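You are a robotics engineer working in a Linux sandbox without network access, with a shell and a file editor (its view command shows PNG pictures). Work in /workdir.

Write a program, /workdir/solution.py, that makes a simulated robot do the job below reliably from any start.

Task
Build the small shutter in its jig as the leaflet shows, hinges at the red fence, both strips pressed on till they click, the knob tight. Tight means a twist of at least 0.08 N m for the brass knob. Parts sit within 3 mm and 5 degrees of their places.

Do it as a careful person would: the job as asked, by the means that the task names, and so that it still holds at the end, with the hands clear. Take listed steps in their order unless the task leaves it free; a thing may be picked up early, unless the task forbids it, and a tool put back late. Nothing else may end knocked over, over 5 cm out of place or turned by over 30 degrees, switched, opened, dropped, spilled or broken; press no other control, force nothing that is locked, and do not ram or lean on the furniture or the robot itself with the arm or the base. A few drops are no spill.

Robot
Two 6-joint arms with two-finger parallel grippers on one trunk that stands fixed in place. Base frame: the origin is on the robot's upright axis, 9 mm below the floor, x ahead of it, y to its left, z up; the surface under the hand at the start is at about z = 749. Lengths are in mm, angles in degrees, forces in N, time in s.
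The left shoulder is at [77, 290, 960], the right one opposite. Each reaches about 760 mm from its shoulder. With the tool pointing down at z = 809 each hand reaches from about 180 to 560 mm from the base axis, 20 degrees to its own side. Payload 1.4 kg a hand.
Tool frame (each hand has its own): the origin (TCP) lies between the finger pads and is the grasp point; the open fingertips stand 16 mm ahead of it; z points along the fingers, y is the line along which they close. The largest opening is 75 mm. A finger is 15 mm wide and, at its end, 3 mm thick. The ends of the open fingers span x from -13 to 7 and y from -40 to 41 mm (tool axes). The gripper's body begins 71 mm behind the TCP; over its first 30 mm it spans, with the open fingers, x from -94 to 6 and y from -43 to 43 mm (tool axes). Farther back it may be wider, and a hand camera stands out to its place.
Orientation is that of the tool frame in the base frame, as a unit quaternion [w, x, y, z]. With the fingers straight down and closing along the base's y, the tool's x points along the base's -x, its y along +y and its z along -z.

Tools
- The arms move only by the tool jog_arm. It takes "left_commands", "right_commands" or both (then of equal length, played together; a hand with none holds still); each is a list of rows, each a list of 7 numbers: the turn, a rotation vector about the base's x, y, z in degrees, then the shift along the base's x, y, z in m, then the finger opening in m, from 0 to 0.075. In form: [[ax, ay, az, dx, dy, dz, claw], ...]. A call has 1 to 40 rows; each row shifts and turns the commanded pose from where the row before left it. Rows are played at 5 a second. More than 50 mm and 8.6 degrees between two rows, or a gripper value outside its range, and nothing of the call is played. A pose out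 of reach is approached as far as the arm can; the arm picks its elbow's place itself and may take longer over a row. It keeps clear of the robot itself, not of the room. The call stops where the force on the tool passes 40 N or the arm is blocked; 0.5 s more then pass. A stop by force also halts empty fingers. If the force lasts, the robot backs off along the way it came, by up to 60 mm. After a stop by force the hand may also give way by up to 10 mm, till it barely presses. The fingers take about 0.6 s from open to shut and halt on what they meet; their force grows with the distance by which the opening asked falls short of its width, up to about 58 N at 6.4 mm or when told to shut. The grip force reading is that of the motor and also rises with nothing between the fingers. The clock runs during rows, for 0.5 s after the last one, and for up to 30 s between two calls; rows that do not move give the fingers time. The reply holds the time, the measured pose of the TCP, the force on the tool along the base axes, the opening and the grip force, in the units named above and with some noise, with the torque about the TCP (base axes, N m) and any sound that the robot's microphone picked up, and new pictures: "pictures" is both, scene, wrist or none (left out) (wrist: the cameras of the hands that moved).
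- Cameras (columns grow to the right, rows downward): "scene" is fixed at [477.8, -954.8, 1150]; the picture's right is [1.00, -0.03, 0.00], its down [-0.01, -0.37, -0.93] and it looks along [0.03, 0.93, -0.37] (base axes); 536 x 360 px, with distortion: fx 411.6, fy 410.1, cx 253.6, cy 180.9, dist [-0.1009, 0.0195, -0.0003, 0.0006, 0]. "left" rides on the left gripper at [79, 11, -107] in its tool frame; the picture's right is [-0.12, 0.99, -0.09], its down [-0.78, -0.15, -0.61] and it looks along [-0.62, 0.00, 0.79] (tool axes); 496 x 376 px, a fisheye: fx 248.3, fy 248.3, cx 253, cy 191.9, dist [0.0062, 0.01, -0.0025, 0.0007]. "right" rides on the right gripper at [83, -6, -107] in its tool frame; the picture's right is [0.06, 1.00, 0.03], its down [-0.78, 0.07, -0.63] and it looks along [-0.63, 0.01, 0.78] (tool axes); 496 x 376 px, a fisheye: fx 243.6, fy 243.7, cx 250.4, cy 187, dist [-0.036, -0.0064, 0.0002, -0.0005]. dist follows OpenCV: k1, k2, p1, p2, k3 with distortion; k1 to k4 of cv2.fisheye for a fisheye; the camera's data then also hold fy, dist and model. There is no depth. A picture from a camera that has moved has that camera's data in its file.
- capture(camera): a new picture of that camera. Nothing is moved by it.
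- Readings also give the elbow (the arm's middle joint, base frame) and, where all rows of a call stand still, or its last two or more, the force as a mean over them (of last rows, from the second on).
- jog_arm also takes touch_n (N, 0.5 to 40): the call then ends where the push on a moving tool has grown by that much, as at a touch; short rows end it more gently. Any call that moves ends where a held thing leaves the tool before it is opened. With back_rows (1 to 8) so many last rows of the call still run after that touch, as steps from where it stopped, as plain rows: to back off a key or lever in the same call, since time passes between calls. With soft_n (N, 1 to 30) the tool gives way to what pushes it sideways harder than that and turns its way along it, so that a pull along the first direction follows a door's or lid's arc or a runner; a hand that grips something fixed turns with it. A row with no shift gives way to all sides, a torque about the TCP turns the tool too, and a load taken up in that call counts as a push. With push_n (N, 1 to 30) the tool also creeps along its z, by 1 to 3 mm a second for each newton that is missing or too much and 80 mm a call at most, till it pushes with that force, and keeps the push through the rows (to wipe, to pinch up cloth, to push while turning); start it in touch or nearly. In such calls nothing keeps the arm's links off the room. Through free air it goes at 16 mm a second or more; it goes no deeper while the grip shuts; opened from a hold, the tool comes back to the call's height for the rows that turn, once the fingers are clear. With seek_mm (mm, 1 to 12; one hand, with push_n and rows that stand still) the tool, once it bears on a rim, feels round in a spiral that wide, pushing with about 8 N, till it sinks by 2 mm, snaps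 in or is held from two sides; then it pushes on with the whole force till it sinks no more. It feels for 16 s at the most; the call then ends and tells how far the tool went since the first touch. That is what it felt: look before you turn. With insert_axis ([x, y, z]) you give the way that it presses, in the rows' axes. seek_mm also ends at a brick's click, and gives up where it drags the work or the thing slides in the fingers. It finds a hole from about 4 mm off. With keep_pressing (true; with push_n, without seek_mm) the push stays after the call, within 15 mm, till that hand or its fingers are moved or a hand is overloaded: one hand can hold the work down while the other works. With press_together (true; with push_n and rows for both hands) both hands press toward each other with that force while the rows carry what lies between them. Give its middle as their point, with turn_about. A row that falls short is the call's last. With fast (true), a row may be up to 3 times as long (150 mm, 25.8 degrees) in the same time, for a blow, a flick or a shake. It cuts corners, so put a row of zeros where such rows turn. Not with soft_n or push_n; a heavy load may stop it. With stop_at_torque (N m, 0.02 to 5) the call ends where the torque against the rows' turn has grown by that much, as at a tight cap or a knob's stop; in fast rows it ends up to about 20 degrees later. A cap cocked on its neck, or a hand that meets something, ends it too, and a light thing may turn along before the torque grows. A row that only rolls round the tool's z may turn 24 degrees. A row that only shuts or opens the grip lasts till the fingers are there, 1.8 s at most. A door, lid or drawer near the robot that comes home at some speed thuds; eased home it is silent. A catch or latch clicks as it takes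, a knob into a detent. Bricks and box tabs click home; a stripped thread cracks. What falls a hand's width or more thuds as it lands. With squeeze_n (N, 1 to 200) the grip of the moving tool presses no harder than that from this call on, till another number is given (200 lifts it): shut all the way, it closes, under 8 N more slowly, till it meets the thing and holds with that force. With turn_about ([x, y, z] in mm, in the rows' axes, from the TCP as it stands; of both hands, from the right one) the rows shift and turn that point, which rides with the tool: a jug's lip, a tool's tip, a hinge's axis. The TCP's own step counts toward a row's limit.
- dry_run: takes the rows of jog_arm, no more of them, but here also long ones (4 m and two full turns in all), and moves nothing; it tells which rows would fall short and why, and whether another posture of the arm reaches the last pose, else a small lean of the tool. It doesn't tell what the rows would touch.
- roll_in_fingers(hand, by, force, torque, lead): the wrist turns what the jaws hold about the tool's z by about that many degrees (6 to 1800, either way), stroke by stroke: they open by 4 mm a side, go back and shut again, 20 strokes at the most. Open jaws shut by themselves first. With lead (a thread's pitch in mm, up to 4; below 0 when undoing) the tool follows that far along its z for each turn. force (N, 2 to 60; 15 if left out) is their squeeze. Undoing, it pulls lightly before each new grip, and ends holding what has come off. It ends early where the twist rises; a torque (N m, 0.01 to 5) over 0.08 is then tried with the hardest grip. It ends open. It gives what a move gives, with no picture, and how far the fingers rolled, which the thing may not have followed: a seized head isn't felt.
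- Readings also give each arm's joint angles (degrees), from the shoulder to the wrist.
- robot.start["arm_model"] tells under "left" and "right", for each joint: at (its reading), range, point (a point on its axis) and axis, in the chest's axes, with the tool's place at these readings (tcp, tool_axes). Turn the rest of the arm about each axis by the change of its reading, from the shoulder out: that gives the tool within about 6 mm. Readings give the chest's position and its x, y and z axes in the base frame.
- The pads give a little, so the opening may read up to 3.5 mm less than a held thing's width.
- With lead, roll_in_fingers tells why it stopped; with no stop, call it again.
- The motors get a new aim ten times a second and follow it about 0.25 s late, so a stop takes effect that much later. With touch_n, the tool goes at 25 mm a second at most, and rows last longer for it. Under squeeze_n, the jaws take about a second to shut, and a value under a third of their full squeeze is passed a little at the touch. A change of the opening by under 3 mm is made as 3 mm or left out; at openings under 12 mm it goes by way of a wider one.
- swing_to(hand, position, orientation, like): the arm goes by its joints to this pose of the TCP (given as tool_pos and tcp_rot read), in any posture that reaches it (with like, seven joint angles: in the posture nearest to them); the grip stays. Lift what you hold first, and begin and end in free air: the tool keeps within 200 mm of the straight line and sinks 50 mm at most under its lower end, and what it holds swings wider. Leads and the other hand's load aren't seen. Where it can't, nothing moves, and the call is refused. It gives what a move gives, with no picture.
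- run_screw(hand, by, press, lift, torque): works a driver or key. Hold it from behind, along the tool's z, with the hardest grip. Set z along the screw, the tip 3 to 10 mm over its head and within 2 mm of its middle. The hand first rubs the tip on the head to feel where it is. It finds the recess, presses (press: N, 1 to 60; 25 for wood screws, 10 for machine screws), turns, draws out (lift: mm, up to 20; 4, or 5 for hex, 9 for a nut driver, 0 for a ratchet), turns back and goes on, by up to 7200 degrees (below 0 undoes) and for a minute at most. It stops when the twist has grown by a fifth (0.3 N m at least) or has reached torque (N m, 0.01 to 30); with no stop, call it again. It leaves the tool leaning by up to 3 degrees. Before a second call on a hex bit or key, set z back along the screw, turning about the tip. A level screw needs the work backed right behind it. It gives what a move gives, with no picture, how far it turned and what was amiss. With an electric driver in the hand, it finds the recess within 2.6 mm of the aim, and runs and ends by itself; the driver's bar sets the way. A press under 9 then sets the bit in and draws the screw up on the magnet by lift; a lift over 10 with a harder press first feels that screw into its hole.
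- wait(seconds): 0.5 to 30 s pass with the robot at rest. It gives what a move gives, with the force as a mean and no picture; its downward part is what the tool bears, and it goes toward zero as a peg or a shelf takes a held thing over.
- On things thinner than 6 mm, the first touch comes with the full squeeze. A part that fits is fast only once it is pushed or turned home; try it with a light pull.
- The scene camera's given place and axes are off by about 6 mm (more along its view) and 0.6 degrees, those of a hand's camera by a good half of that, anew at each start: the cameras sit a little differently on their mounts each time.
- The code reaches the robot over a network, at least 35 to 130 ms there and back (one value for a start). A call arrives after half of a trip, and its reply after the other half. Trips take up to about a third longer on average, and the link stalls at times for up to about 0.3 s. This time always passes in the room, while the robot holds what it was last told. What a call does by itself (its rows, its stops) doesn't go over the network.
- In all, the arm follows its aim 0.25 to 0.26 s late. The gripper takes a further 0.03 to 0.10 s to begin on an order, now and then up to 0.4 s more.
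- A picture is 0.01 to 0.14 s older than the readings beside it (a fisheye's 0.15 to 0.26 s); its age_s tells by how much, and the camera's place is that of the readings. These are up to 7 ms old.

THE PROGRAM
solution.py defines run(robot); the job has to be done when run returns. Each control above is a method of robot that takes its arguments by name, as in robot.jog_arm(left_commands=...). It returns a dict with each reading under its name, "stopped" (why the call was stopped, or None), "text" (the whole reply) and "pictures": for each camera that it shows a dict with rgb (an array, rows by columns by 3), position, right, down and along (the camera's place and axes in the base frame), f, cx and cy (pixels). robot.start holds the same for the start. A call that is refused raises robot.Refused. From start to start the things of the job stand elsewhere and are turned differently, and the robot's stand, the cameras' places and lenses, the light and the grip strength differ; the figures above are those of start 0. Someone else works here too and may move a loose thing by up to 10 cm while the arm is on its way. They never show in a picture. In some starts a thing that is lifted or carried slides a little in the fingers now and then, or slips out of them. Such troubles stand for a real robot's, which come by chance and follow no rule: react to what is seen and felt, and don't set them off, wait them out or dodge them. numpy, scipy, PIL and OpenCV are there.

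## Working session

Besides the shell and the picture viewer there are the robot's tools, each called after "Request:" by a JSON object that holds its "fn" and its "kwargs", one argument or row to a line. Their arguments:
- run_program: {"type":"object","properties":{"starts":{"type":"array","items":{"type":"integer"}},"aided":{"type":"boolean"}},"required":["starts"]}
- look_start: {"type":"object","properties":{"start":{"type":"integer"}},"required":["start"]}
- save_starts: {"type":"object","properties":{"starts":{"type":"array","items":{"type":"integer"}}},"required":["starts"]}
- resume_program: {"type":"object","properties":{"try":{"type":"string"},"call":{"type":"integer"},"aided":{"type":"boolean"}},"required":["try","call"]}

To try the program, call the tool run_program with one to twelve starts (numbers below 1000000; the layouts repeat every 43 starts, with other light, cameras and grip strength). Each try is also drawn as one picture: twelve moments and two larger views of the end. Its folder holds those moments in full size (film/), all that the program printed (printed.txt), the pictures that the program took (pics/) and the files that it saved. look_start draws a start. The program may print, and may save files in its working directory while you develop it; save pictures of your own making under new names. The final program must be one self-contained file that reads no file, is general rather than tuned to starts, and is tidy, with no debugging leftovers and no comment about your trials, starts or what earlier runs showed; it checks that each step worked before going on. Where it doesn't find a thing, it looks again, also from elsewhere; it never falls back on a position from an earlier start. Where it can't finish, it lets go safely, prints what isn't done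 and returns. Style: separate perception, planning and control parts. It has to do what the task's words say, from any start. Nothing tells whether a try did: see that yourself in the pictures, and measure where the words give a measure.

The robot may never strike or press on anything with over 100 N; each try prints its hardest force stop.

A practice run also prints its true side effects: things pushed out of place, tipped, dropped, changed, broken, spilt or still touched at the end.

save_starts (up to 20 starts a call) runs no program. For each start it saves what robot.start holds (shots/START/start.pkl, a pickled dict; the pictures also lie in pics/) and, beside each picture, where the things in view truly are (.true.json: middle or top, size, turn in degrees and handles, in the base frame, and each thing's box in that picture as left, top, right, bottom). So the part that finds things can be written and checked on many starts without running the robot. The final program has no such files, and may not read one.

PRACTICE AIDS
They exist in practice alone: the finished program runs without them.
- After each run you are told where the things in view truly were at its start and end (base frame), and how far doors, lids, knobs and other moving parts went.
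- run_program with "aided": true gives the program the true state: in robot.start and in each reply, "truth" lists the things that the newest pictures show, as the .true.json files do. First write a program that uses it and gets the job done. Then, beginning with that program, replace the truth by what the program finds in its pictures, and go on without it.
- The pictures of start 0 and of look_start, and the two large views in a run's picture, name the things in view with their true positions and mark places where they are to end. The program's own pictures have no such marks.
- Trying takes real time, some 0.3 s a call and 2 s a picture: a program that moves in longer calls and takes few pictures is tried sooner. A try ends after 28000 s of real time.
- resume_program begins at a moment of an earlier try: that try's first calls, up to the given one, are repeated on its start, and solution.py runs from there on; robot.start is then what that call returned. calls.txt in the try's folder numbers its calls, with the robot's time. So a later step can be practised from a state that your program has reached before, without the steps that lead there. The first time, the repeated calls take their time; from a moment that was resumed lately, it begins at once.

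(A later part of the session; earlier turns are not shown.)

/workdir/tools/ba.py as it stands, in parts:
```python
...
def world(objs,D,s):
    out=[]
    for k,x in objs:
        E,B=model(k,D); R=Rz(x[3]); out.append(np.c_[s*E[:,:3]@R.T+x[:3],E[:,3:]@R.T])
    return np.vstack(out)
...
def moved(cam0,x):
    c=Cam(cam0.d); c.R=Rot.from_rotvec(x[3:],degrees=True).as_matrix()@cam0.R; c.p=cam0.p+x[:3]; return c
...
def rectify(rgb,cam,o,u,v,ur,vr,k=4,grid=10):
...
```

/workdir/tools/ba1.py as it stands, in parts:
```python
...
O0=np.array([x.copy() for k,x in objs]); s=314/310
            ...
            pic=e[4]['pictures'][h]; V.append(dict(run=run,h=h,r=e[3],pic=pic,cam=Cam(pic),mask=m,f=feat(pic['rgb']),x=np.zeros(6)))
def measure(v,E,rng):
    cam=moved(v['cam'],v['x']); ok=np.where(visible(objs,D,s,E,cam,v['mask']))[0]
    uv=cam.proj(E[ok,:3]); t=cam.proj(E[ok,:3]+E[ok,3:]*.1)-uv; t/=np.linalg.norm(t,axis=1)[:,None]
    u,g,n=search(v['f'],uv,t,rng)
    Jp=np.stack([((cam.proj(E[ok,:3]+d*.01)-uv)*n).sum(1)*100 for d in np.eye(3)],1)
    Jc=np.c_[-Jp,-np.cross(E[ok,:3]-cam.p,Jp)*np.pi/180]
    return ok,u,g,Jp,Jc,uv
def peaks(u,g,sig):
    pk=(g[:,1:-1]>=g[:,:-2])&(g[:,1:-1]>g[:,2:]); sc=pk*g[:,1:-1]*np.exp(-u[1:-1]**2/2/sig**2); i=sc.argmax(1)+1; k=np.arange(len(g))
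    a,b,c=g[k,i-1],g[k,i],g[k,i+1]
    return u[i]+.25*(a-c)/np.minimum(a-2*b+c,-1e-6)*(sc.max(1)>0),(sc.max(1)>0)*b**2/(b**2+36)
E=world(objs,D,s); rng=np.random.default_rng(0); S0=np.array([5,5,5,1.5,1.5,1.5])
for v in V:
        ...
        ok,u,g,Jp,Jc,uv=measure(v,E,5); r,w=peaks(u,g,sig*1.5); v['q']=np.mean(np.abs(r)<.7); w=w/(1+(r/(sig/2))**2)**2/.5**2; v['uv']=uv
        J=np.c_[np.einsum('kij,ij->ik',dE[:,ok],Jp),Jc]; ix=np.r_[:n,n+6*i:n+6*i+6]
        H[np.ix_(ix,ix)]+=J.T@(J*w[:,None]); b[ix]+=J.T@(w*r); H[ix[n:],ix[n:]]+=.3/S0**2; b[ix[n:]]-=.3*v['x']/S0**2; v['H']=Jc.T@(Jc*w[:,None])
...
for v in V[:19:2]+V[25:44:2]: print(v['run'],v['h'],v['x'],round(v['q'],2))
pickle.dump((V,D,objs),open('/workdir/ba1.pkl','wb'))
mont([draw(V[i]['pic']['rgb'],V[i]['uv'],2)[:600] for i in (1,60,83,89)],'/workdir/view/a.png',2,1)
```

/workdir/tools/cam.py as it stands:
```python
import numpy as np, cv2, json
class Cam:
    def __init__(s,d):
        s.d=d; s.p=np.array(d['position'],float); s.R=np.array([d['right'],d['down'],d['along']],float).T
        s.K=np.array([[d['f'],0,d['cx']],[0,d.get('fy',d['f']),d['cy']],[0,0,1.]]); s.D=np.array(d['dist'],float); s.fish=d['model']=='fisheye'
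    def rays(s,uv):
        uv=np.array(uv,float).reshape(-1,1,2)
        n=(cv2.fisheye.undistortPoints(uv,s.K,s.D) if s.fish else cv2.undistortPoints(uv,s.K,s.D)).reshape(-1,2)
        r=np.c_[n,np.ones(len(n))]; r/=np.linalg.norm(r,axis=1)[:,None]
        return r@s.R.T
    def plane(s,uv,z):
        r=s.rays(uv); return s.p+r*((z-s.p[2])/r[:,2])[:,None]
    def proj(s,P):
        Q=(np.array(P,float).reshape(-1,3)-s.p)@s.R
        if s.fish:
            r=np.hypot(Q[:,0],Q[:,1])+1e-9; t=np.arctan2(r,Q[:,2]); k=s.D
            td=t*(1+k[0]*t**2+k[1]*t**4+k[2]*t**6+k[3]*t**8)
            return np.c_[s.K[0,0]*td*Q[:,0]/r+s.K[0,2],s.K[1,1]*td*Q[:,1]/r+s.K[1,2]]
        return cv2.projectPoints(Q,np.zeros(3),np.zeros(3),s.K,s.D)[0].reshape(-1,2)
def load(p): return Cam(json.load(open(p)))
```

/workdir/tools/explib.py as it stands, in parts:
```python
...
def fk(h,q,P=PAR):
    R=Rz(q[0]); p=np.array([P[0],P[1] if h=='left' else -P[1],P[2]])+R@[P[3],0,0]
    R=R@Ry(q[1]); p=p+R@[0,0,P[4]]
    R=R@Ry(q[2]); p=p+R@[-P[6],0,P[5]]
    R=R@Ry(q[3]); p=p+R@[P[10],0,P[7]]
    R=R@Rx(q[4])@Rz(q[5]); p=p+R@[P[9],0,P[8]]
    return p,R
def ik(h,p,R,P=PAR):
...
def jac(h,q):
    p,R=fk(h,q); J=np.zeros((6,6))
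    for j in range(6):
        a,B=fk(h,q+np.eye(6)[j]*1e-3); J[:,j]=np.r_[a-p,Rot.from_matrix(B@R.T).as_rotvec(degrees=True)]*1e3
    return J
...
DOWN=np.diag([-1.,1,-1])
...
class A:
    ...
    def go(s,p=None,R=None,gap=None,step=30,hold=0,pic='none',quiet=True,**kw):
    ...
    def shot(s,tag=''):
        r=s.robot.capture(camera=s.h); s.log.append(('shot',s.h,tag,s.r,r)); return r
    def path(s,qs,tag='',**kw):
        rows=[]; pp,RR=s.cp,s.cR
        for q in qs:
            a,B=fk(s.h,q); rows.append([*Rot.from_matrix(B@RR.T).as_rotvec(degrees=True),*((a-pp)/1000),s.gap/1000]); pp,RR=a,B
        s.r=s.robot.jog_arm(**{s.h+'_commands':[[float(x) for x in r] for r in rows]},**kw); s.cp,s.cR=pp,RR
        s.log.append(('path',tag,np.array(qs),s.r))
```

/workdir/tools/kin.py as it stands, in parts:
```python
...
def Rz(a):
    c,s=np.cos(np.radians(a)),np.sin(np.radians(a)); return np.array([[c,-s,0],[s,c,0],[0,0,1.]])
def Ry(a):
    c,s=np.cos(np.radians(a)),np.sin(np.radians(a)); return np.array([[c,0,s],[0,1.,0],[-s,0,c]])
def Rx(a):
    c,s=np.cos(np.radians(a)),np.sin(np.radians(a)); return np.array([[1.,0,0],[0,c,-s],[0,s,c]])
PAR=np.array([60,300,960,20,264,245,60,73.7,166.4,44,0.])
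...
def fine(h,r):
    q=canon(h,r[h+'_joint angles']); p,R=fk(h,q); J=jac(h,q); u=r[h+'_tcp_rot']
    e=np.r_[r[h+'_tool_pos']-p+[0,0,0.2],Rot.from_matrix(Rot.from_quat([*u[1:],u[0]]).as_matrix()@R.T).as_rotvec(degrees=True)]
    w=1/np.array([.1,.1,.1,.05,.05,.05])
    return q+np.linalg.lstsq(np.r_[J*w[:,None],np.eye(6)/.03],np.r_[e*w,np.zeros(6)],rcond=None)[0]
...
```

View /workdir/view/a.png

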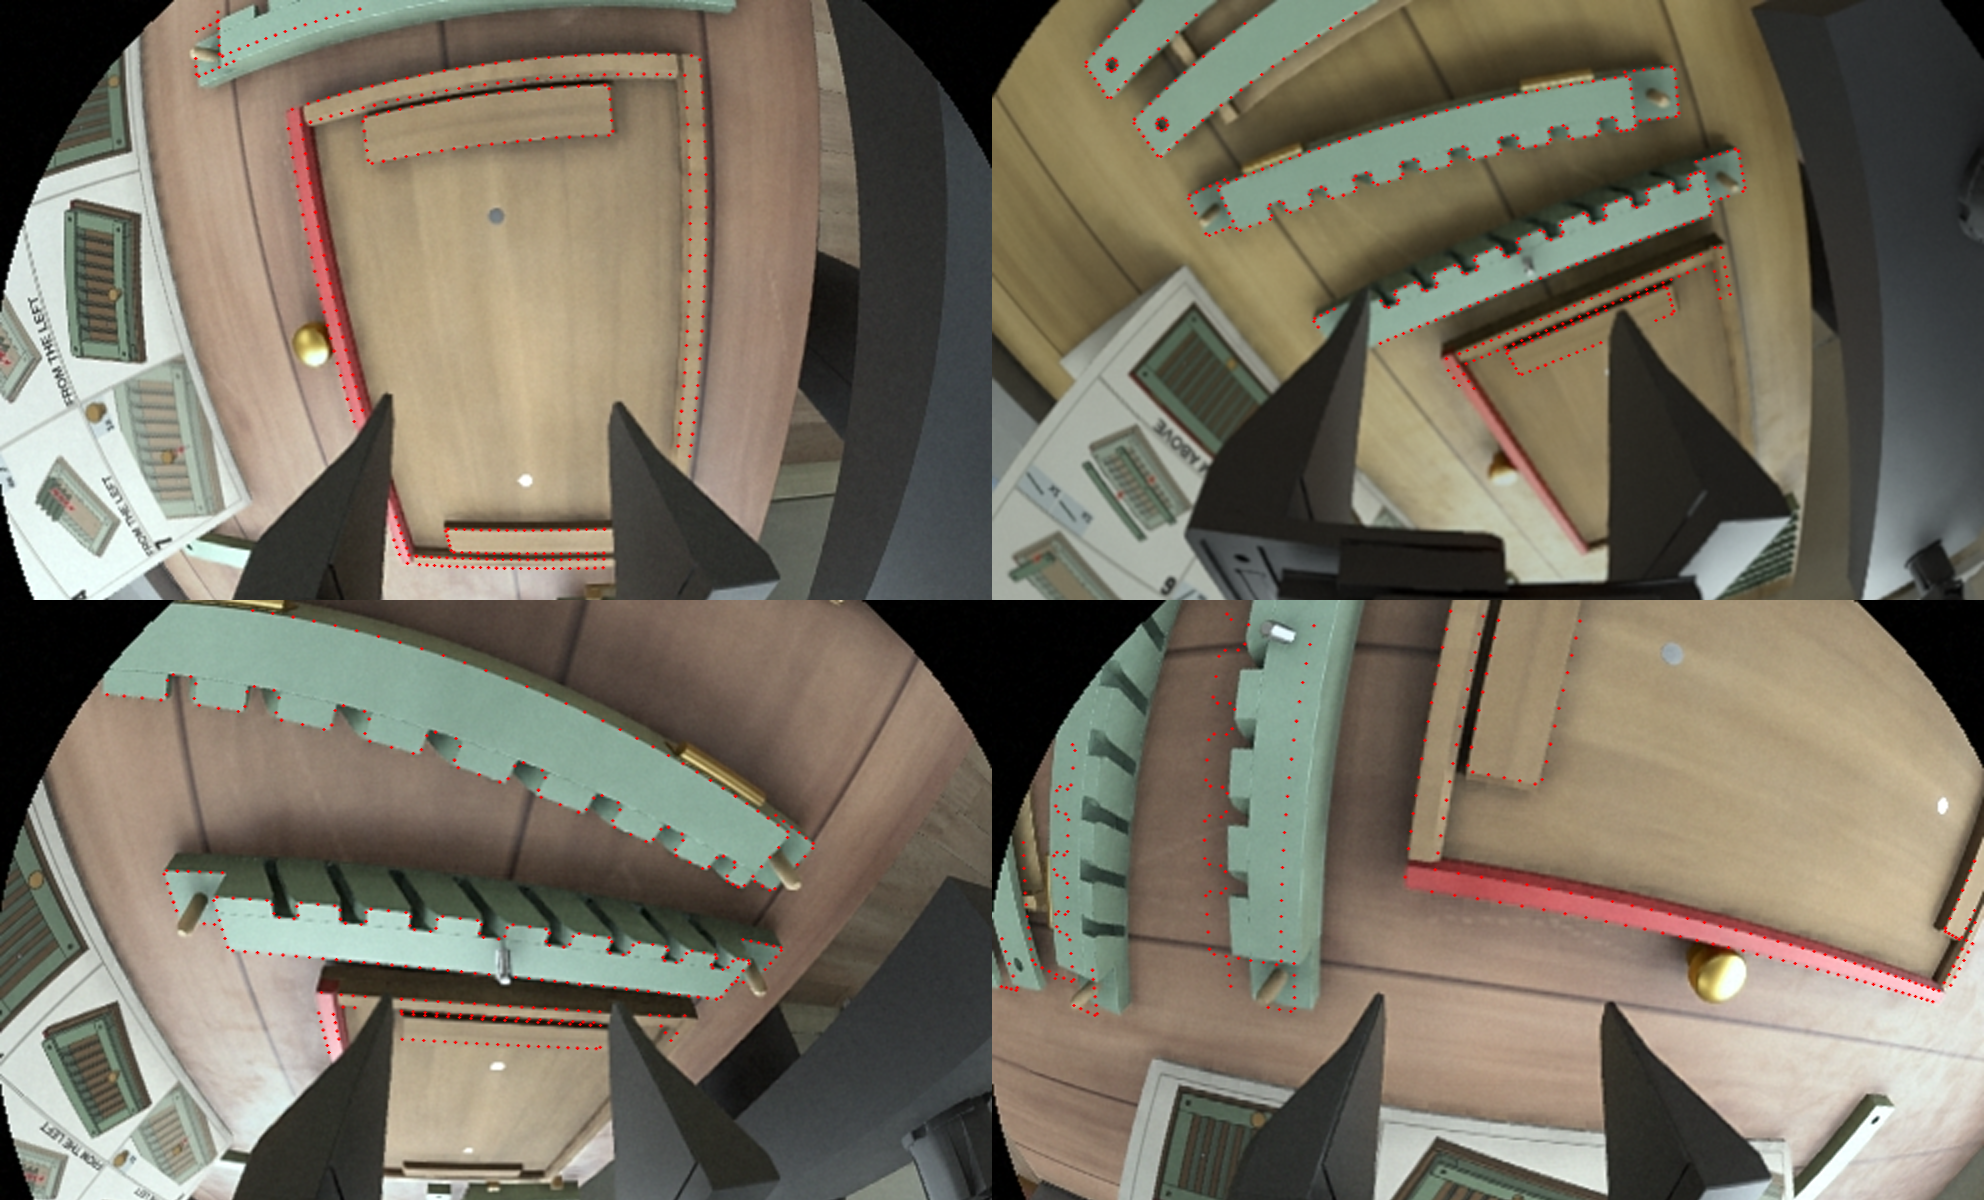

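```bash
cd /workdir; cat >> tools/kin.py <<'EOF'
def chain(h,q,P=PAR):
    O=[np.array([P[0],P[1] if h=='left' else -P[1],P[2]])]; R=Rz(q[0]); A=[R[:,2]]+[R[:,1]]*3
    O.append(O[-1]+R@[P[3],0,0]); R=R@Ry(q[1]); O.append(O[-1]+R@[0,0,P[4]])
    R=R@Ry(q[2]); O.append(O[-1]+R@[-P[6],0,P[5]]); R=R@Ry(q[3]); O.append(O[-1]+R@[0,0,P[7]]); A.append(R[:,0])
    R=R@Rx(q[4])@Rz(q[5]); O.append(O[-1]); A.append(R[:,2])
    return np.array(O),np.array(A),O[-1]+R@[P[9],0,P[8]],R
def grav(h,q):
    O,A,p,R=chain(h,q)
    C=np.array([(O[1]+O[2])/2,(O[2]+O[3])/2,(O[3]+O[4])/2,O[4]+30*R[:,2],p+R@[-30,0,-90]]); m=np.array([1.2,1.0,.45,.4,.8])
    return np.array([np.cross(C[max(j-1,0):]-O[j],[0,0,-9.81e-3]).T@m[max(j-1,0):]@A[j] for j in range(6)])
EOF
cat > tools/ba2.py <<'EOF'
exec(open('/workdir/tools/ba1.py').read().split("V=[]")[0])
V,D,objs=pickle.load(open('/workdir/ba1.pkl','rb'))
src=open('/workdir/tools/ba1.py').read(); exec(src[src.index('def measure'):src.index('E=world(objs,D,s); rng')])
for v in V:
    v['qq']=q=fine(v['h'],v['r']); O,A,p,R=chain(v['h'],q); c=v['cam'].p
    Jq=np.r_[np.cross(A,c-O).T*np.pi/180,A.T]; v['Jq']=Jq; g=grav(v['h'],q); v['g']=g
    M=np.zeros((6,6)); M[:3,:3]=R; M[3:,3:]=R
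    v['B']=np.c_[Jq,(Jq*g)[:,1:5],M,np.eye(6),Jq*(q-[0,30,90,55,0,0])/57.3]; v['key']=(v['run'][4:],v['h'])
SP=np.r_[[1.5]*6,[.1,.1,.5,.5],[3]*3,[.35]*3,[2]*3,[.3]*3,[.3]*6]; nb=len(SP)
K=list(dict.fromkeys(v['key'] for v in V)); C={}
for k in K:
    H=np.diag(1/SP**2); b=np.zeros(nb)
    for v in V:
        if v['key']==k and v['q']>.78:
            W=np.linalg.inv(np.linalg.inv(v['H']+np.eye(6)*1e-3)*9+np.diag([1,1,1,.04,.04,.04])); H+=v['B'].T@W@v['B']; b+=v['B'].T@W@v['x']
    C[k]=np.linalg.solve(H,b)
V=[v for v in V if v['h']=='right']; K=[k for k in K if k[1]=='right']
for v in V: v['e']=np.zeros(6); v['x']=v['B']@C[v['key']]
keys=[k for k in D if k not in('L',)]
for it in range(18):
    sig=max(.7,3.5-it*.25); E=world(objs,D,s); dE=[]
    for k in keys: dE.append((world(objs,{**D,k:D[k]+.01},s)-E)[:,:3]*100)
    for k,x in objs:
        for j in (0,1,3): x[j]+=.01; dE.append((world(objs,D,s)-E)[:,:3]*100); x[j]-=.01
    dE=np.array(dE); n=len(dE); n2=n+nb*len(K); N=n2+6*len(V); H=np.zeros((N,N)); b=np.zeros(N)
    for i,v in enumerate(V):
        ok,u,g,Jp,Jc,uv=measure(v,E,6); r,w=peaks(u,g,sig*1.5); v['q']=np.mean(np.abs(r)<.7); w=w/(1+(r/(sig/2))**2)**2/(sig)**2; v['uv']=uv
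        J=np.c_[np.einsum('kij,ij->ik',dE[:,ok],Jp),Jc@v['B'],Jc@v['Jq']]; a=n+nb*K.index(v['key']); ix=np.r_[:n,a:a+nb,n2+6*i:n2+6*i+6]
        H[np.ix_(ix,ix)]+=J.T@(J*w[:,None]); b[ix]+=J.T@(w*r); H[ix[-6:],ix[-6:]]+=1/.15**2; b[ix[-6:]]-=v['e']/.15**2
    H[range(n),range(n)]+=.1
    for i,k in enumerate(K): ix=n+nb*i+np.arange(nb); H[ix,ix]+=1/SP**2; b[ix]-=C[k]/SP**2
    for i,(k,x) in enumerate(objs[:-1]):
        ix=len(keys)+3*i+np.arange(3); H[ix,ix]+=10; b[ix]+=10*(O0[i]-x)[[0,1,3]]
    d=np.linalg.solve(H,b)
    for i,k in enumerate(keys): D[k]+=d[i]
    for i,(k,x) in enumerate(objs): x[[0,1,3]]+=d[len(keys)+3*i:][:3]
    for i,k in enumerate(K): C[k]+=d[n+nb*i:][:nb]
    for i,v in enumerate(V): v['e']+=d[n2+6*i:][:6]; v['x']=v['B']@C[v['key']]+v['Jq']@v['e']
print({k:round(float(x),2) for k,x in D.items()}); print(objs[-1])
print(np.array([v['q'] for v in V]))
sd=np.sqrt(np.diag(np.linalg.inv(H)))[n:n+nb]
for k in K+['sd']: c=C.get(k,sd); print(k,'off',c[:6],'sag',c[6:10],'mount',c[10:16],'\n    base',c[16:22],'gain',c[22:])
print(np.array([v['e'] for v in V]).std(0))
pickle.dump((V,D,objs,C),open('/workdir/ba2.pkl','wb'))
EOF
python3 tools/ba2.py
```

```text
{'L': 155.0, 'W': 15.67, 'H': 29.79, 'lap': 14.14, 'body': 122.09, 'sd': 8.79, 's0': -90.85, 'pitch': 28.11, 'sw': 5.19, 'rl': 97.0, 'rw': 15.62, 'rh': 16.02, 'rhole': 81.47, 'rr': 4.04, 'th': 7.01, 'shole': 138.65, 'sr': 4.02, 'smid': 3.17, 'sw2': 15.68, 'sl': 155.01, 'jx': 167.12, 'jy': 110.65, 'jfx': 156.51, 'jfy': 97.6, 'jh': 16.06, 'jhe': 19.6, 'bx0': 125.83, 'bx1': 151.28, 'by': 62.64, 'bh': 19.89, 'jyr': 108.97, 'jfyr': 100.22, 'jhr': 19.8}
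('jig', array([ 354.46, -130.73,  739.  ,  -98.13]))
[0.85 0.8  0.88 0.85 0.86 0.86 0.78 0.87 0.97 0.86 0.94 0.93 0.93 0.95 0.98 0.86 0.97 0.89 0.96 0.68 0.76 0.94 0.76 0.81 0.75 0.72 0.76 0.92 0.83 0.93 0.9  0.88 0.93 0.95 0.83 0.97 0.85 0.94 0.64
 0.8  0.92 0.76 0.84 0.72 0.73 0.74 0.95 0.84 0.94 0.91 0.9  0.92 0.95 0.83 0.97 0.83 0.95 0.87 0.95 0.92 0.93 0.93 0.98 0.96 0.98 0.97 0.95 0.94 0.95 0.84 0.84 0.9  0.85 0.81 0.81]
('start7', 'right') off [ 0.16 -0.17 -0.14  1.14  0.64  1.71] sag [ 0.03 -0.01  0.63  0.34] mount [-1.09  2.97 -3.13  0.18  0.05  0.  ] 
    base [ 2.32 -0.25 -0.77 -0.04 -0.78  0.07] gain [-0.09  0.11  0.06 -0.08 -0.28  0.02]
('start50', 'right') off [ 0.13 -0.11 -0.03  0.81  0.56  1.71] sag [0.03 0.02 0.49 0.38] mount [-0.18  1.16  4.39  0.1  -0.1   0.06] 
    base [ 2.3  -0.18  0.03 -0.05 -0.87 -0.07] gain [-0.13  0.03 -0.01 -0.14 -0.21  0.03]
('start93', 'right') off [ 0.16 -0.03 -0.23  0.96  0.59  1.33] sag [0.04 0.02 0.54 0.44] mount [ 3.05 -0.92 -4.38 -0.21 -0.04  0.09] 
    base [ 1.94 -0.2   0.67 -0.01 -0.83 -0.1 ] gain [-0.12  0.01  0.01 -0.14 -0.24  0.04]
sd off [0.06 0.38 0.37 0.22 0.07 0.35] sag [0.04 0.07 0.17 0.32] mount [0.22 0.81 0.5  0.05 0.05 0.33] 
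    base [0.38 0.37 1.22 0.07 0.06 0.13] gain [0.08 0.25 0.11 0.18 0.22 0.04]
[0.1  0.09 0.05 0.07 0.07 0.05]
```

```bash
cd /workdir; python3 - <<'EOF'
import sys; sys.path.insert(0,'/workdir/tools')
from ba import *; from mont import mont
V,D,objs,C=pickle.load(open('/workdir/ba2.pkl','rb')); s=314/310
W=[v for v in V if v['run']=='005_start7']
def rv(k,ob,o,u,v,ur,vr,kk=8,grid=5):
    w=W[k]; x=objs[ob][1]; R=Rz(x[3])*s
    return rectify(w['pic']['rgb'],moved(w['cam'],w['x']),x[:3]+R@o,R@u,R@v,ur,vr,kk,grid)
X,Y,Z=np.eye(3)
a=[rv(8,1,[0,15.5,0],X,Z,(-160,-40),(-3,45)), rv(8,1,[0,0,0],X,Z,(-160,-100),(0,48)), rv(8,1,[0,0,0],X,Z,(-30,30),(0,48))]
b=[rv(11,0,[0,-15.5,0],X,Z,(-160,-40),(-3,45)),rv(13,1,[138.65,0,0],Y,Z,(-30,30),(0,48)),rv(8,0,[0,0,28],X,Y,(50,110),(-18,30))]
c=[rv(13,-1,[0,0,19.7],X,Y,(110,180),(-120,-50)),rv(14,-1,[0,0,19.7],X,Y,(110,180),(50,120)),rv(0,-1,[167.1,0,0],Y,Z,(-130,-30),(-20,50))]
cv2.imwrite('/workdir/view/a.png',np.vstack([np.hstack(a),np.hstack(b),np.hstack(c)]))
# screws by triangulation
x=objs[-1][1]; R=Rz(x[3])*s
for sx in (-88,88):
    A=np.zeros((3,3)); B=np.zeros(3)
    for v in V:
        cam=moved(v['cam'],v['x']); P=x[:3]+R@[sx,0,7]; u=cam.proj(P)[0]
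        if not (15<u[0]<480 and 15<u[1]<300) or np.linalg.norm(P-cam.p)>260 or not v['mask'][int(u[1]),int(u[0])]: continue
        i,j=int(u[1]),int(u[0]); p=v['pic']['rgb'][i-12:i+13,j-12:j+13].astype(float); m=p[...,2]/p[...,0]; m=m>(np.median(m)+np.percentile(m,97))/2
        yy,xx=np.nonzero(m); d=cam.rays([[xx.mean()+j-12,yy.mean()+i-12]])[0]; M=np.eye(3)-np.outer(d,d); A+=M; B+=M@cam.p
    print(np.linalg.solve(R,np.linalg.solve(A,B)-x[:3]))
EOF
```

```text
[-87.16835677  -0.09613353  10.46427523]
[ 8.72958523e+01 -1.54255550e-02  1.09347231e+01]
```

View /workdir/view/a.png

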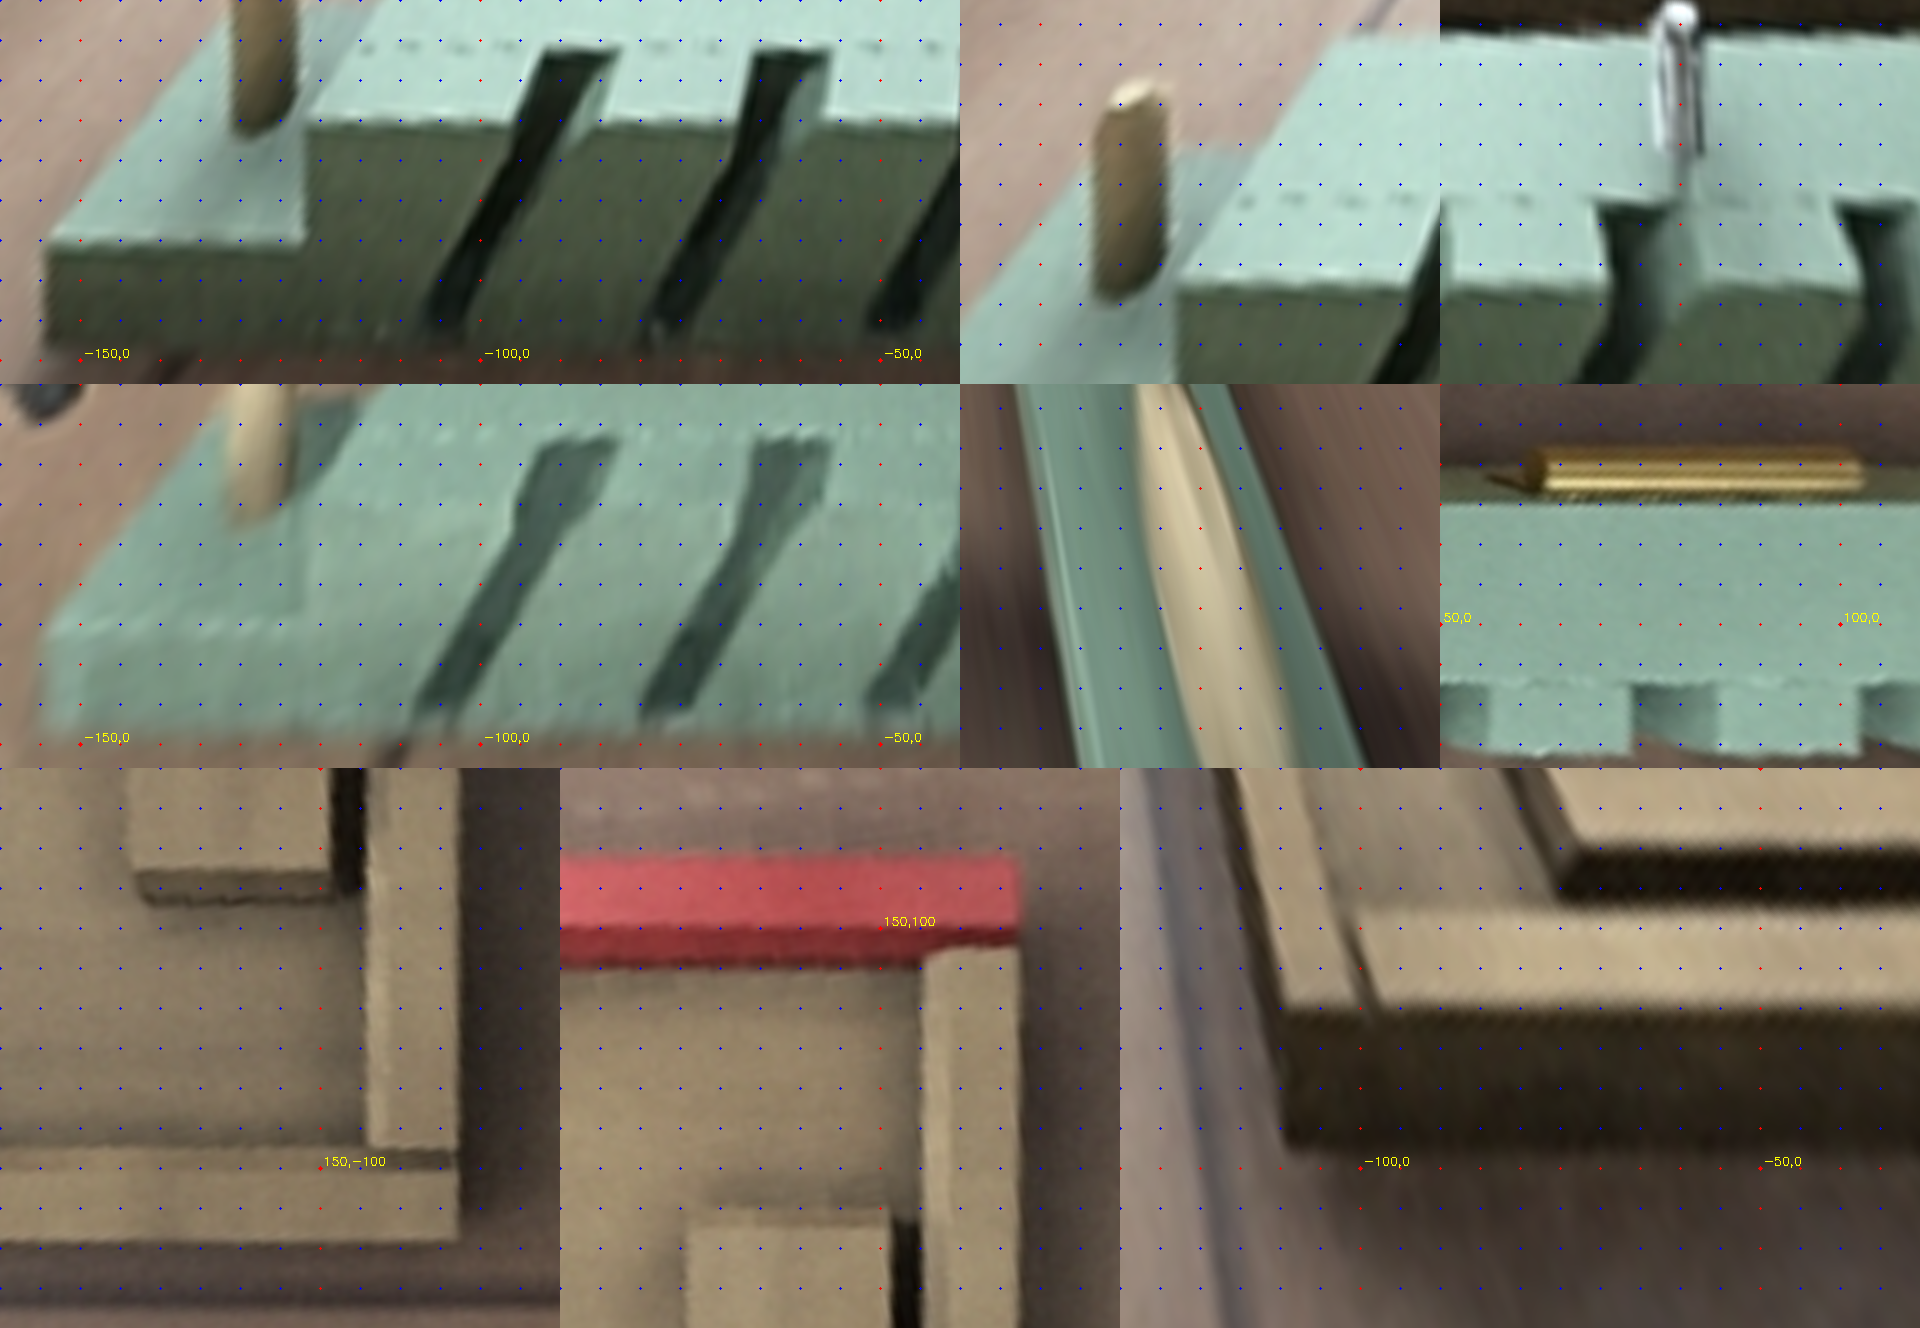

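```bash
cd /workdir
cp tools/explib.py solution.py; cat >> solution.py <<'EOF'
def run(robot):
    log=[]; rng=np.random.default_rng(0)
    L=A(robot,'left',log); R=A(robot,'right',log)
    L.go([250,480,950],Rz(30)@DOWN)
    for yaw in (0,-90):
        R.go([380,-600,960],Rz(yaw)@DOWN,hold=2); log.append(('shot','right','scene',R.r,robot.capture(camera='scene')))
    R.go([400,-600,850],DOWN,hold=2)
    for a in (R,L):
        for g in (75,50,25,0):
            a.go(gap=g,hold=5); a.shot('gap')
        a.go(gap=75,hold=3)
    for p,Rt in (([600,-150,830],Ry(-35)@DOWN),([610,-100,815],Rz(-10)@Ry(-40)@DOWN)):
        R.go([450,-300,900],DOWN)
        if R.go(p,Rt,hold=2): R.shot('knob')
    R.go([400,-150,870],Rz(70)@Ry(-20)@DOWN,hold=2)
    q=ik('right',R.cp,R.cR); f=np.array([0.3,0.85,-0.5,0.25,0.38,0.36])
    alt=lambda a:[x*(-1)**k for k,x in enumerate(a)]+[0]
    pats={'none':[0],'d4':alt(np.linspace(1.3,.7,4)),'d8':alt(np.linspace(1.8,.6,8)),'s6':alt(np.linspace(.9,.5,6))}
    for name,p in pats.items():
        for k in range(7):
            q2=q+rng.uniform(-1,1,6)*4.0; c=q2.copy()
            R.path([c]+[c+a*f for a in pats['d8']],(name,k,0,q2))
            for i in range(1,7):
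                c=c+.6*(q2-fine('right',R.r)); R.path([c+a*f for a in p],(name,k,i,q2))
            P,B=fk('right',q2); q3=ik('right',P-[0,0,4],B); c=c+q3-q2; R.path([c+a*f for a in p],(name,k,7,q3))
    pickle.dump(log,open('log.pkl','wb'))
EOF
```

```text
(no output)
```

Request:
{"fn": "run_program", "kwargs": {
  "starts": [0],
  "aided": true
}}

```text
start 0: the program crashed; ended at 41 s after 30 calls; force stops 0; side effects: none; picture: runs/008_start0/film.png
truly, at the start (base frame, mm): hinged stile middle [452.0, -217.0, 766.0], turned 15.0 degrees; studded stile middle [525.0, -274.0, 771.0], turned 17.0 degrees; cross rail middle [399.0, 507.0, 756.0], turned 117.0 degrees; cross rail middle [598.0, 373.0, 756.0], turned 50.0 degrees; louver slat middle [307.0, 419.0, 768.0], turned -82.0 degrees; louver slat middle [311.0, 390.0, 768.0], turned -82.0 degrees; louver slat middle [315.0, 361.0, 768.0], turned -82.0 degrees; louver slat middle [320.0, 332.0, 768.0], turned -82.0 degrees; louver slat middle [324.0, 303.0, 768.0], turned -82.0 degrees; louver slat middle [328.0, 274.0, 768.0], turned -82.0 degrees; louver slat middle [333.0, 246.0, 768.0], turned -82.0 degrees; louver slat middle [337.0, 217.0, 768.0], turned -82.0 degrees; two-hole strip middle [508.0, -460.0, 765.0], turned -180.0 degrees; three-hole strip middle [502.0, -386.0, 765.0], turned 7.0 degrees; brass knob middle [632.0, -160.0, 761.0], turned 42.0 degrees; strip rest middle [504.0, -422.0, 755.0], turned -86.0 degrees
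truly, at the end (base frame, mm): hinged stile middle [452.0, -217.0, 766.0], turned 15.0 degrees; studded stile middle [525.0, -274.0, 771.0], turned 17.0 degrees; cross rail middle [399.0, 507.0, 756.0], turned 117.0 degrees; cross rail middle [598.0, 373.0, 756.0], turned 50.0 degrees; louver slat middle [307.0, 419.0, 768.0], turned -82.0 degrees; louver slat middle [311.0, 390.0, 768.0], turned -82.0 degrees; louver slat middle [315.0, 361.0, 768.0], turned -82.0 degrees; louver slat middle [320.0, 332.0, 768.0], turned -82.0 degrees; louver slat middle [324.0, 303.0, 768.0], turned -82.0 degrees; louver slat middle [328.0, 274.0, 768.0], turned -82.0 degrees; louver slat middle [333.0, 246.0, 768.0], turned -82.0 degrees; louver slat middle [337.0, 217.0, 768.0], turned -82.0 degrees; two-hole strip middle [508.0, -460.0, 765.0], turned -180.0 degrees; three-hole strip middle [502.0, -386.0, 765.0], turned 7.0 degrees; brass knob middle [632.0, -160.0, 761.0], turned 42.0 degrees; slat rack middle [322.0, 318.0, 757.0], turned -82.0 degrees
unreachable [ 380. -600.  960.] [-39.49452214  54.44742632  29.23450689  96.31806679  -0.
 -39.49452214]
unreachable [ 380. -600.  960.] [-47.07003065  53.11897974  31.75282879  95.12819147  -0.
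  42.92996935]
Traceback (most recent call last):
  File "solution.py", line 97, in run
    R.path([c]+[c+a*f for a in pats['d8']],(name,k,0,q2))
    ~~~~~~^^^^^^^^^^^^^^^^^^^^^^^^^^^^^^^^^^^^^^^^^^^^^^^
  File "solution.py", line 74, in path
    s.r=s.robot.jog_arm(**{s.h+'_commands':[[float(x) for x in r] for r in rows]},**kw); s.cp,s.cR=pp,RR
        ~~~~~~~~~~~~~~~^^^^^^^^^^^^^^^^^^^^^^^^^^^^^^^^^^^^^^^^^^^^^^^^^^^^^^^^^^^^^^^^
Refused: row 1 steps farther than a row can; nothing moved
```

```bash
cd /workdir; python3 - <<'EOF'
import sys,glob,pickle; sys.path.insert(0,'/workdir/tools')
from ba import *; from mont import *
np.set_printoptions(suppress=True,linewidth=200,precision=2)
log=pickle.load(open(sorted(glob.glob('/workdir/runs/*/log.pkl'))[-1],'rb'))
G=[e for e in log if e[0]=='path']
for tag in dict.fromkeys(e[1][0] for e in G):
    P=np.array([jac('right',e[1][3])@(fine('right',e[3])-e[1][3]) for e in G if e[1][0]==tag]).reshape(7,8,6)
    print(tag); print(np.sqrt((P**2).mean(0)).T[[0,1,2,5]])
ims=[]
for e in log:
    if e[0]=='shot' and e[2]=='scene':
        p,R=fk('right',fine('right',e[3])+[.15,-.1,-.1,1,.6,1.6]); pic=e[4]['pictures']['scene']
        ims.append(rectify(pic['rgb'],Cam(pic),p+(R@[0,-38,0] if not ims else 0),R[:,len(ims)],-R[:,2],(-150,130) if not ims else (-100,100),(-30,220),3))
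K=[e[4]['pictures']['right']['rgb'][::-1,::-1,::-1] for e in log if e[0]=='shot' and e[2]=='knob']
ims.append(np.vstack(K)[:750])
a=np.hstack(ims); b=np.hstack([e[4]['pictures']['right']['rgb'][:,:,::-1] for e in log if e[0]=='shot' and e[2]=='gap' and e[1]=='right'])
cv2.imwrite('/workdir/view/a.png',np.vstack([a,b[:,:a.shape[1]]]))
EOF
```

```text
Traceback (most recent call last):
  File "<stdin>", line 7, in <module>
  File "/workdir/tools/kin.py", line 32, in jac
    p,R=fk(h,q); J=np.zeros((6,6))
        ~~^^^^^
  File "/workdir/tools/kin.py", line 15, in fk
    R=Rz(q[0]); p=np.array([P[0],P[1] if h=='left' else -P[1],P[2]])+R@[P[3],0,0]
  File "/workdir/tools/kin.py", line 4, in Rz
    c,s=np.cos(np.radians(a)),np.sin(np.radians(a)); return np.array([[c,-s,0],[s,c,0],[0,0,1.]])
               ~~~~~~~~~~^^^
TypeError: ufunc 'radians' not supported for the input types, and the inputs could not be safely coerced to any supported types according to the casting rule ''safe''
```

View /workdir/view/a.png

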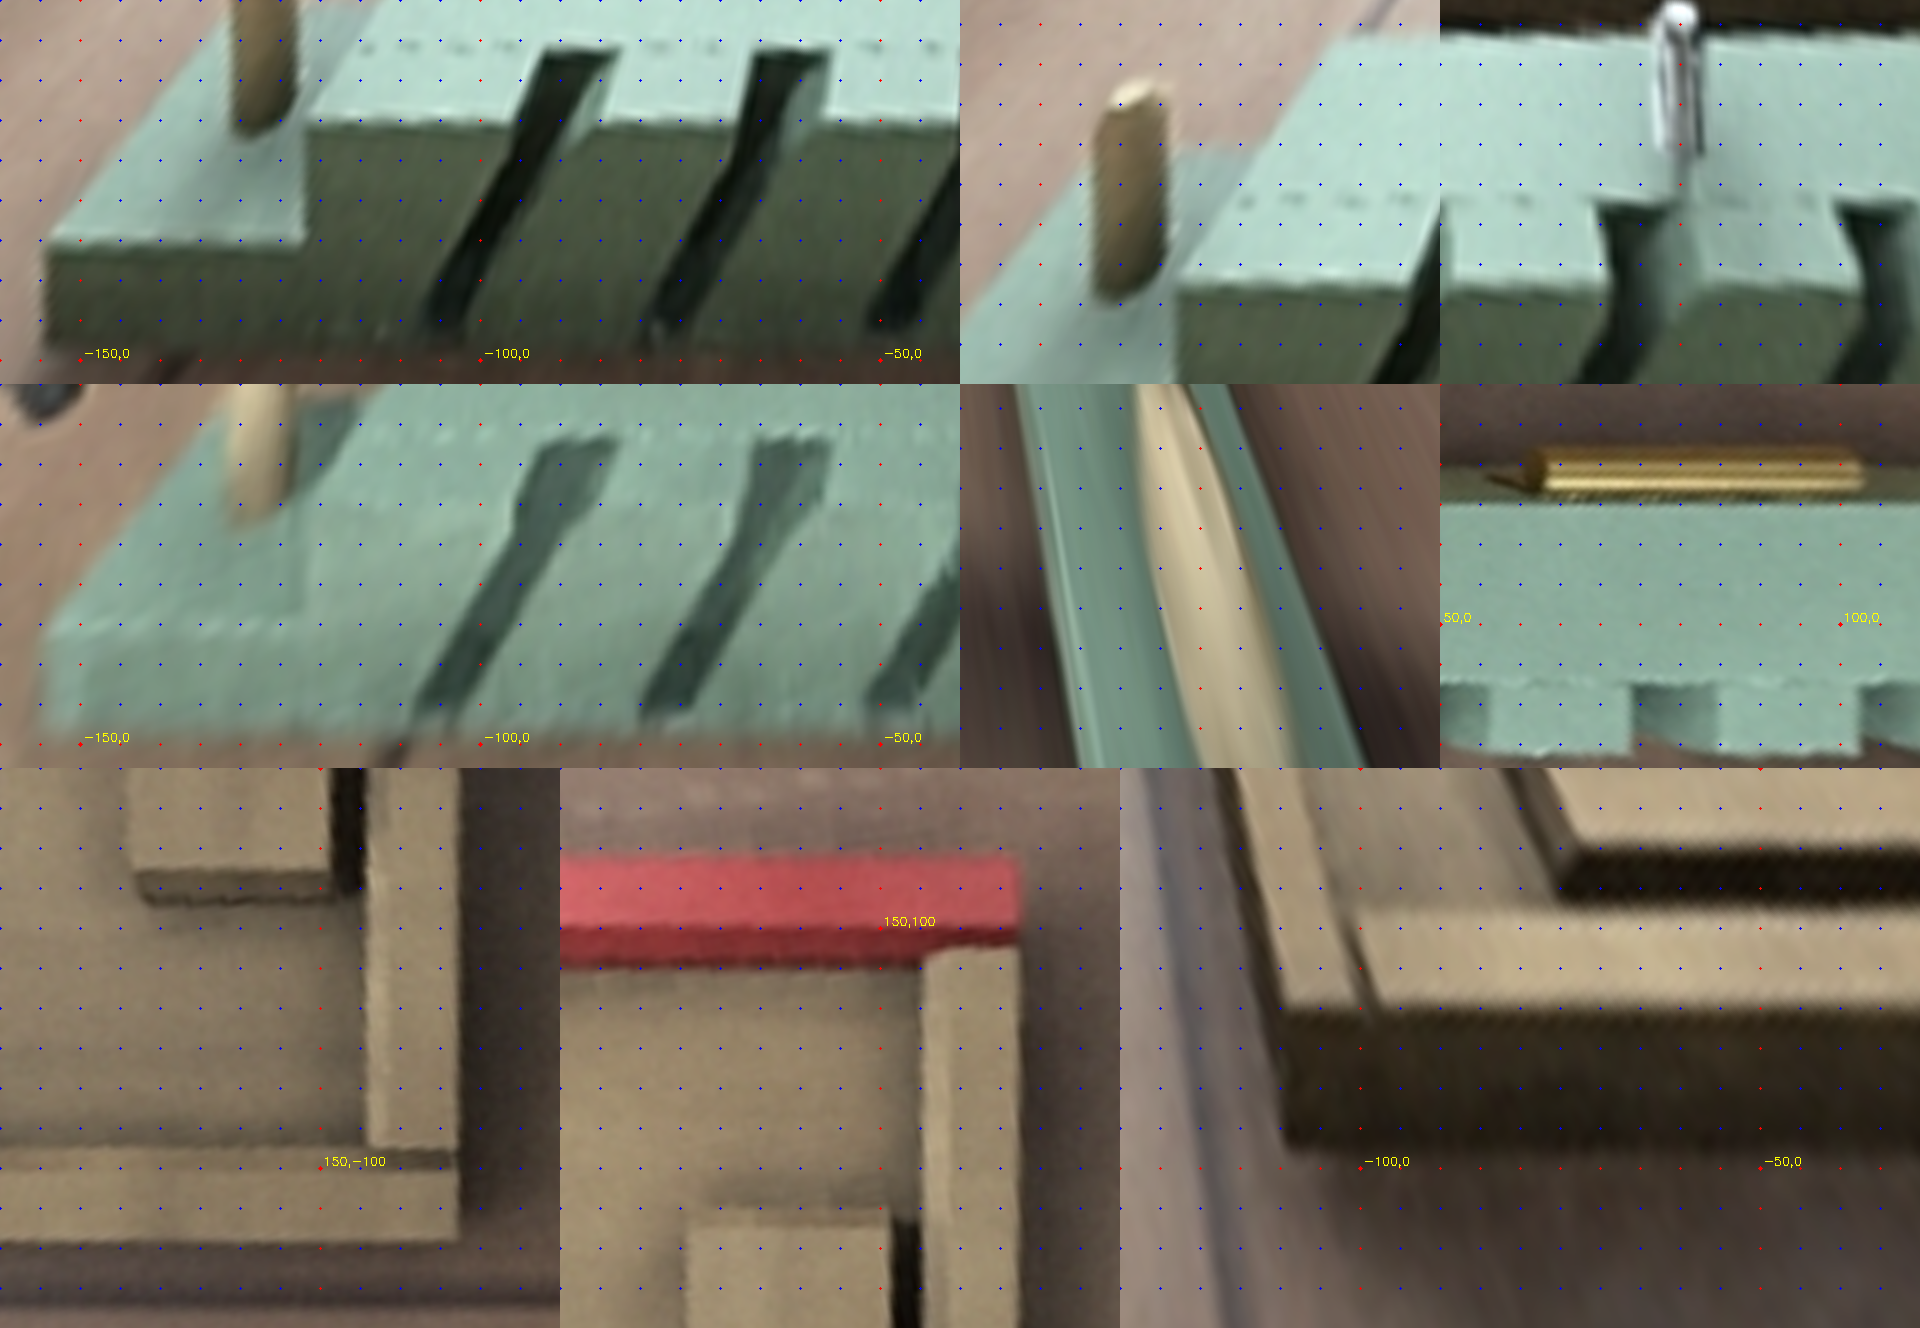

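```bash
cd /workdir; sed -i 's/\[380,-600,960\]/[380,-570,900]/; s/R.path(\[c\]+\[c+a\*f for a in pats\[.d8.\]\]/R.go(*fk("right",c)); R.path([c+a*f for a in pats["d8"]]/' solution.py; cat > /tmp/an.py <<'EOF'
import sys,glob,pickle; sys.path.insert(0,'/workdir/tools')
from ba import *; from mont import *
np.set_printoptions(suppress=True,linewidth=200,precision=2)
log=pickle.load(open(sorted(glob.glob('/workdir/runs/*/log.pkl'))[-1],'rb'))
G=[e for e in log if e[0]=='path']
for tag in dict.fromkeys(e[1][0] for e in G):
    P=np.array([jac('right',e[1][3])@(fine('right',e[3])-e[1][3]) for e in G if e[1][0]==tag]).reshape(7,8,6)
    print(tag); print(np.sqrt((P**2).mean(0)).T[[0,1,2,5]])
ims=[]
for e in log:
    if e[0]=='shot' and e[2]=='scene':
        p,R=fk('right',fine('right',e[3])+[.15,-.1,-.1,1,.6,1.6]); pic=e[4]['pictures']['scene']
        ims.append(rectify(pic['rgb'],Cam(pic),p+(R@[0,-38,0] if not ims else 0),R[:,len(ims)],-R[:,2],(-150,130) if not ims else (-100,100),(-30,220),3))
K=[e[4]['pictures']['right']['rgb'][::-1,::-1,::-1] for e in log if e[0]=='shot' and e[2]=='knob']
ims.append(np.vstack(K)[:750])
a=np.hstack(ims); b=np.hstack([e[4]['pictures']['right']['rgb'][:,:,::-1] for e in log if e[0]=='shot' and e[2]=='gap' and e[1]=='right'])
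cv2.imwrite('/workdir/view/a.png',np.vstack([a,b[:,:a.shape[1]]]))
EOF
```

```text
(no output)
```

Request:
{"fn": "run_program", "kwargs": {
  "starts": [0],
  "aided": true
}}

```text
start 0: the program ran to its end; ended at 489 s after 283 calls; force stops 0; side effects: none; picture: runs/009_start0/film.png
truly, at the start (base frame, mm): hinged stile middle [452.0, -217.0, 766.0], turned 15.0 degrees; studded stile middle [525.0, -274.0, 771.0], turned 17.0 degrees; cross rail middle [399.0, 507.0, 756.0], turned 117.0 degrees; cross rail middle [598.0, 373.0, 756.0], turned 50.0 degrees; louver slat middle [307.0, 419.0, 768.0], turned -82.0 degrees; louver slat middle [311.0, 390.0, 768.0], turned -82.0 degrees; louver slat middle [315.0, 361.0, 768.0], turned -82.0 degrees; louver slat middle [320.0, 332.0, 768.0], turned -82.0 degrees; louver slat middle [324.0, 303.0, 768.0], turned -82.0 degrees; louver slat middle [328.0, 274.0, 768.0], turned -82.0 degrees; louver slat middle [333.0, 246.0, 768.0], turned -82.0 degrees; louver slat middle [337.0, 217.0, 768.0], turned -82.0 degrees; two-hole strip middle [508.0, -460.0, 765.0], turned -180.0 degrees; three-hole strip middle [502.0, -386.0, 765.0], turned 7.0 degrees; brass knob middle [632.0, -160.0, 761.0], turned 42.0 degrees; strip rest middle [504.0, -422.0, 755.0], turned -86.0 degrees
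truly, at the end (base frame, mm): hinged stile middle [452.0, -217.0, 766.0], turned 15.0 degrees; studded stile middle [525.0, -274.0, 771.0], turned 17.0 degrees; cross rail middle [399.0, 507.0, 756.0], turned 117.0 degrees; cross rail middle [598.0, 373.0, 756.0], turned 50.0 degrees; louver slat middle [307.0, 419.0, 768.0], turned -82.0 degrees; louver slat middle [311.0, 390.0, 768.0], turned -82.0 degrees; louver slat middle [315.0, 361.0, 768.0], turned -82.0 degrees; louver slat middle [320.0, 332.0, 768.0], turned -82.0 degrees; louver slat middle [324.0, 303.0, 768.0], turned -82.0 degrees; louver slat middle [328.0, 274.0, 768.0], turned -82.0 degrees; louver slat middle [333.0, 246.0, 768.0], turned -82.0 degrees; louver slat middle [337.0, 217.0, 768.0], turned -82.0 degrees; two-hole strip middle [508.0, -460.0, 765.0], turned -180.0 degrees; three-hole strip middle [502.0, -386.0, 765.0], turned 7.0 degrees; brass knob middle [632.0, -160.0, 761.0], turned 42.0 degrees; slat rack middle [322.0, 318.0, 757.0], turned -82.0 degrees
```

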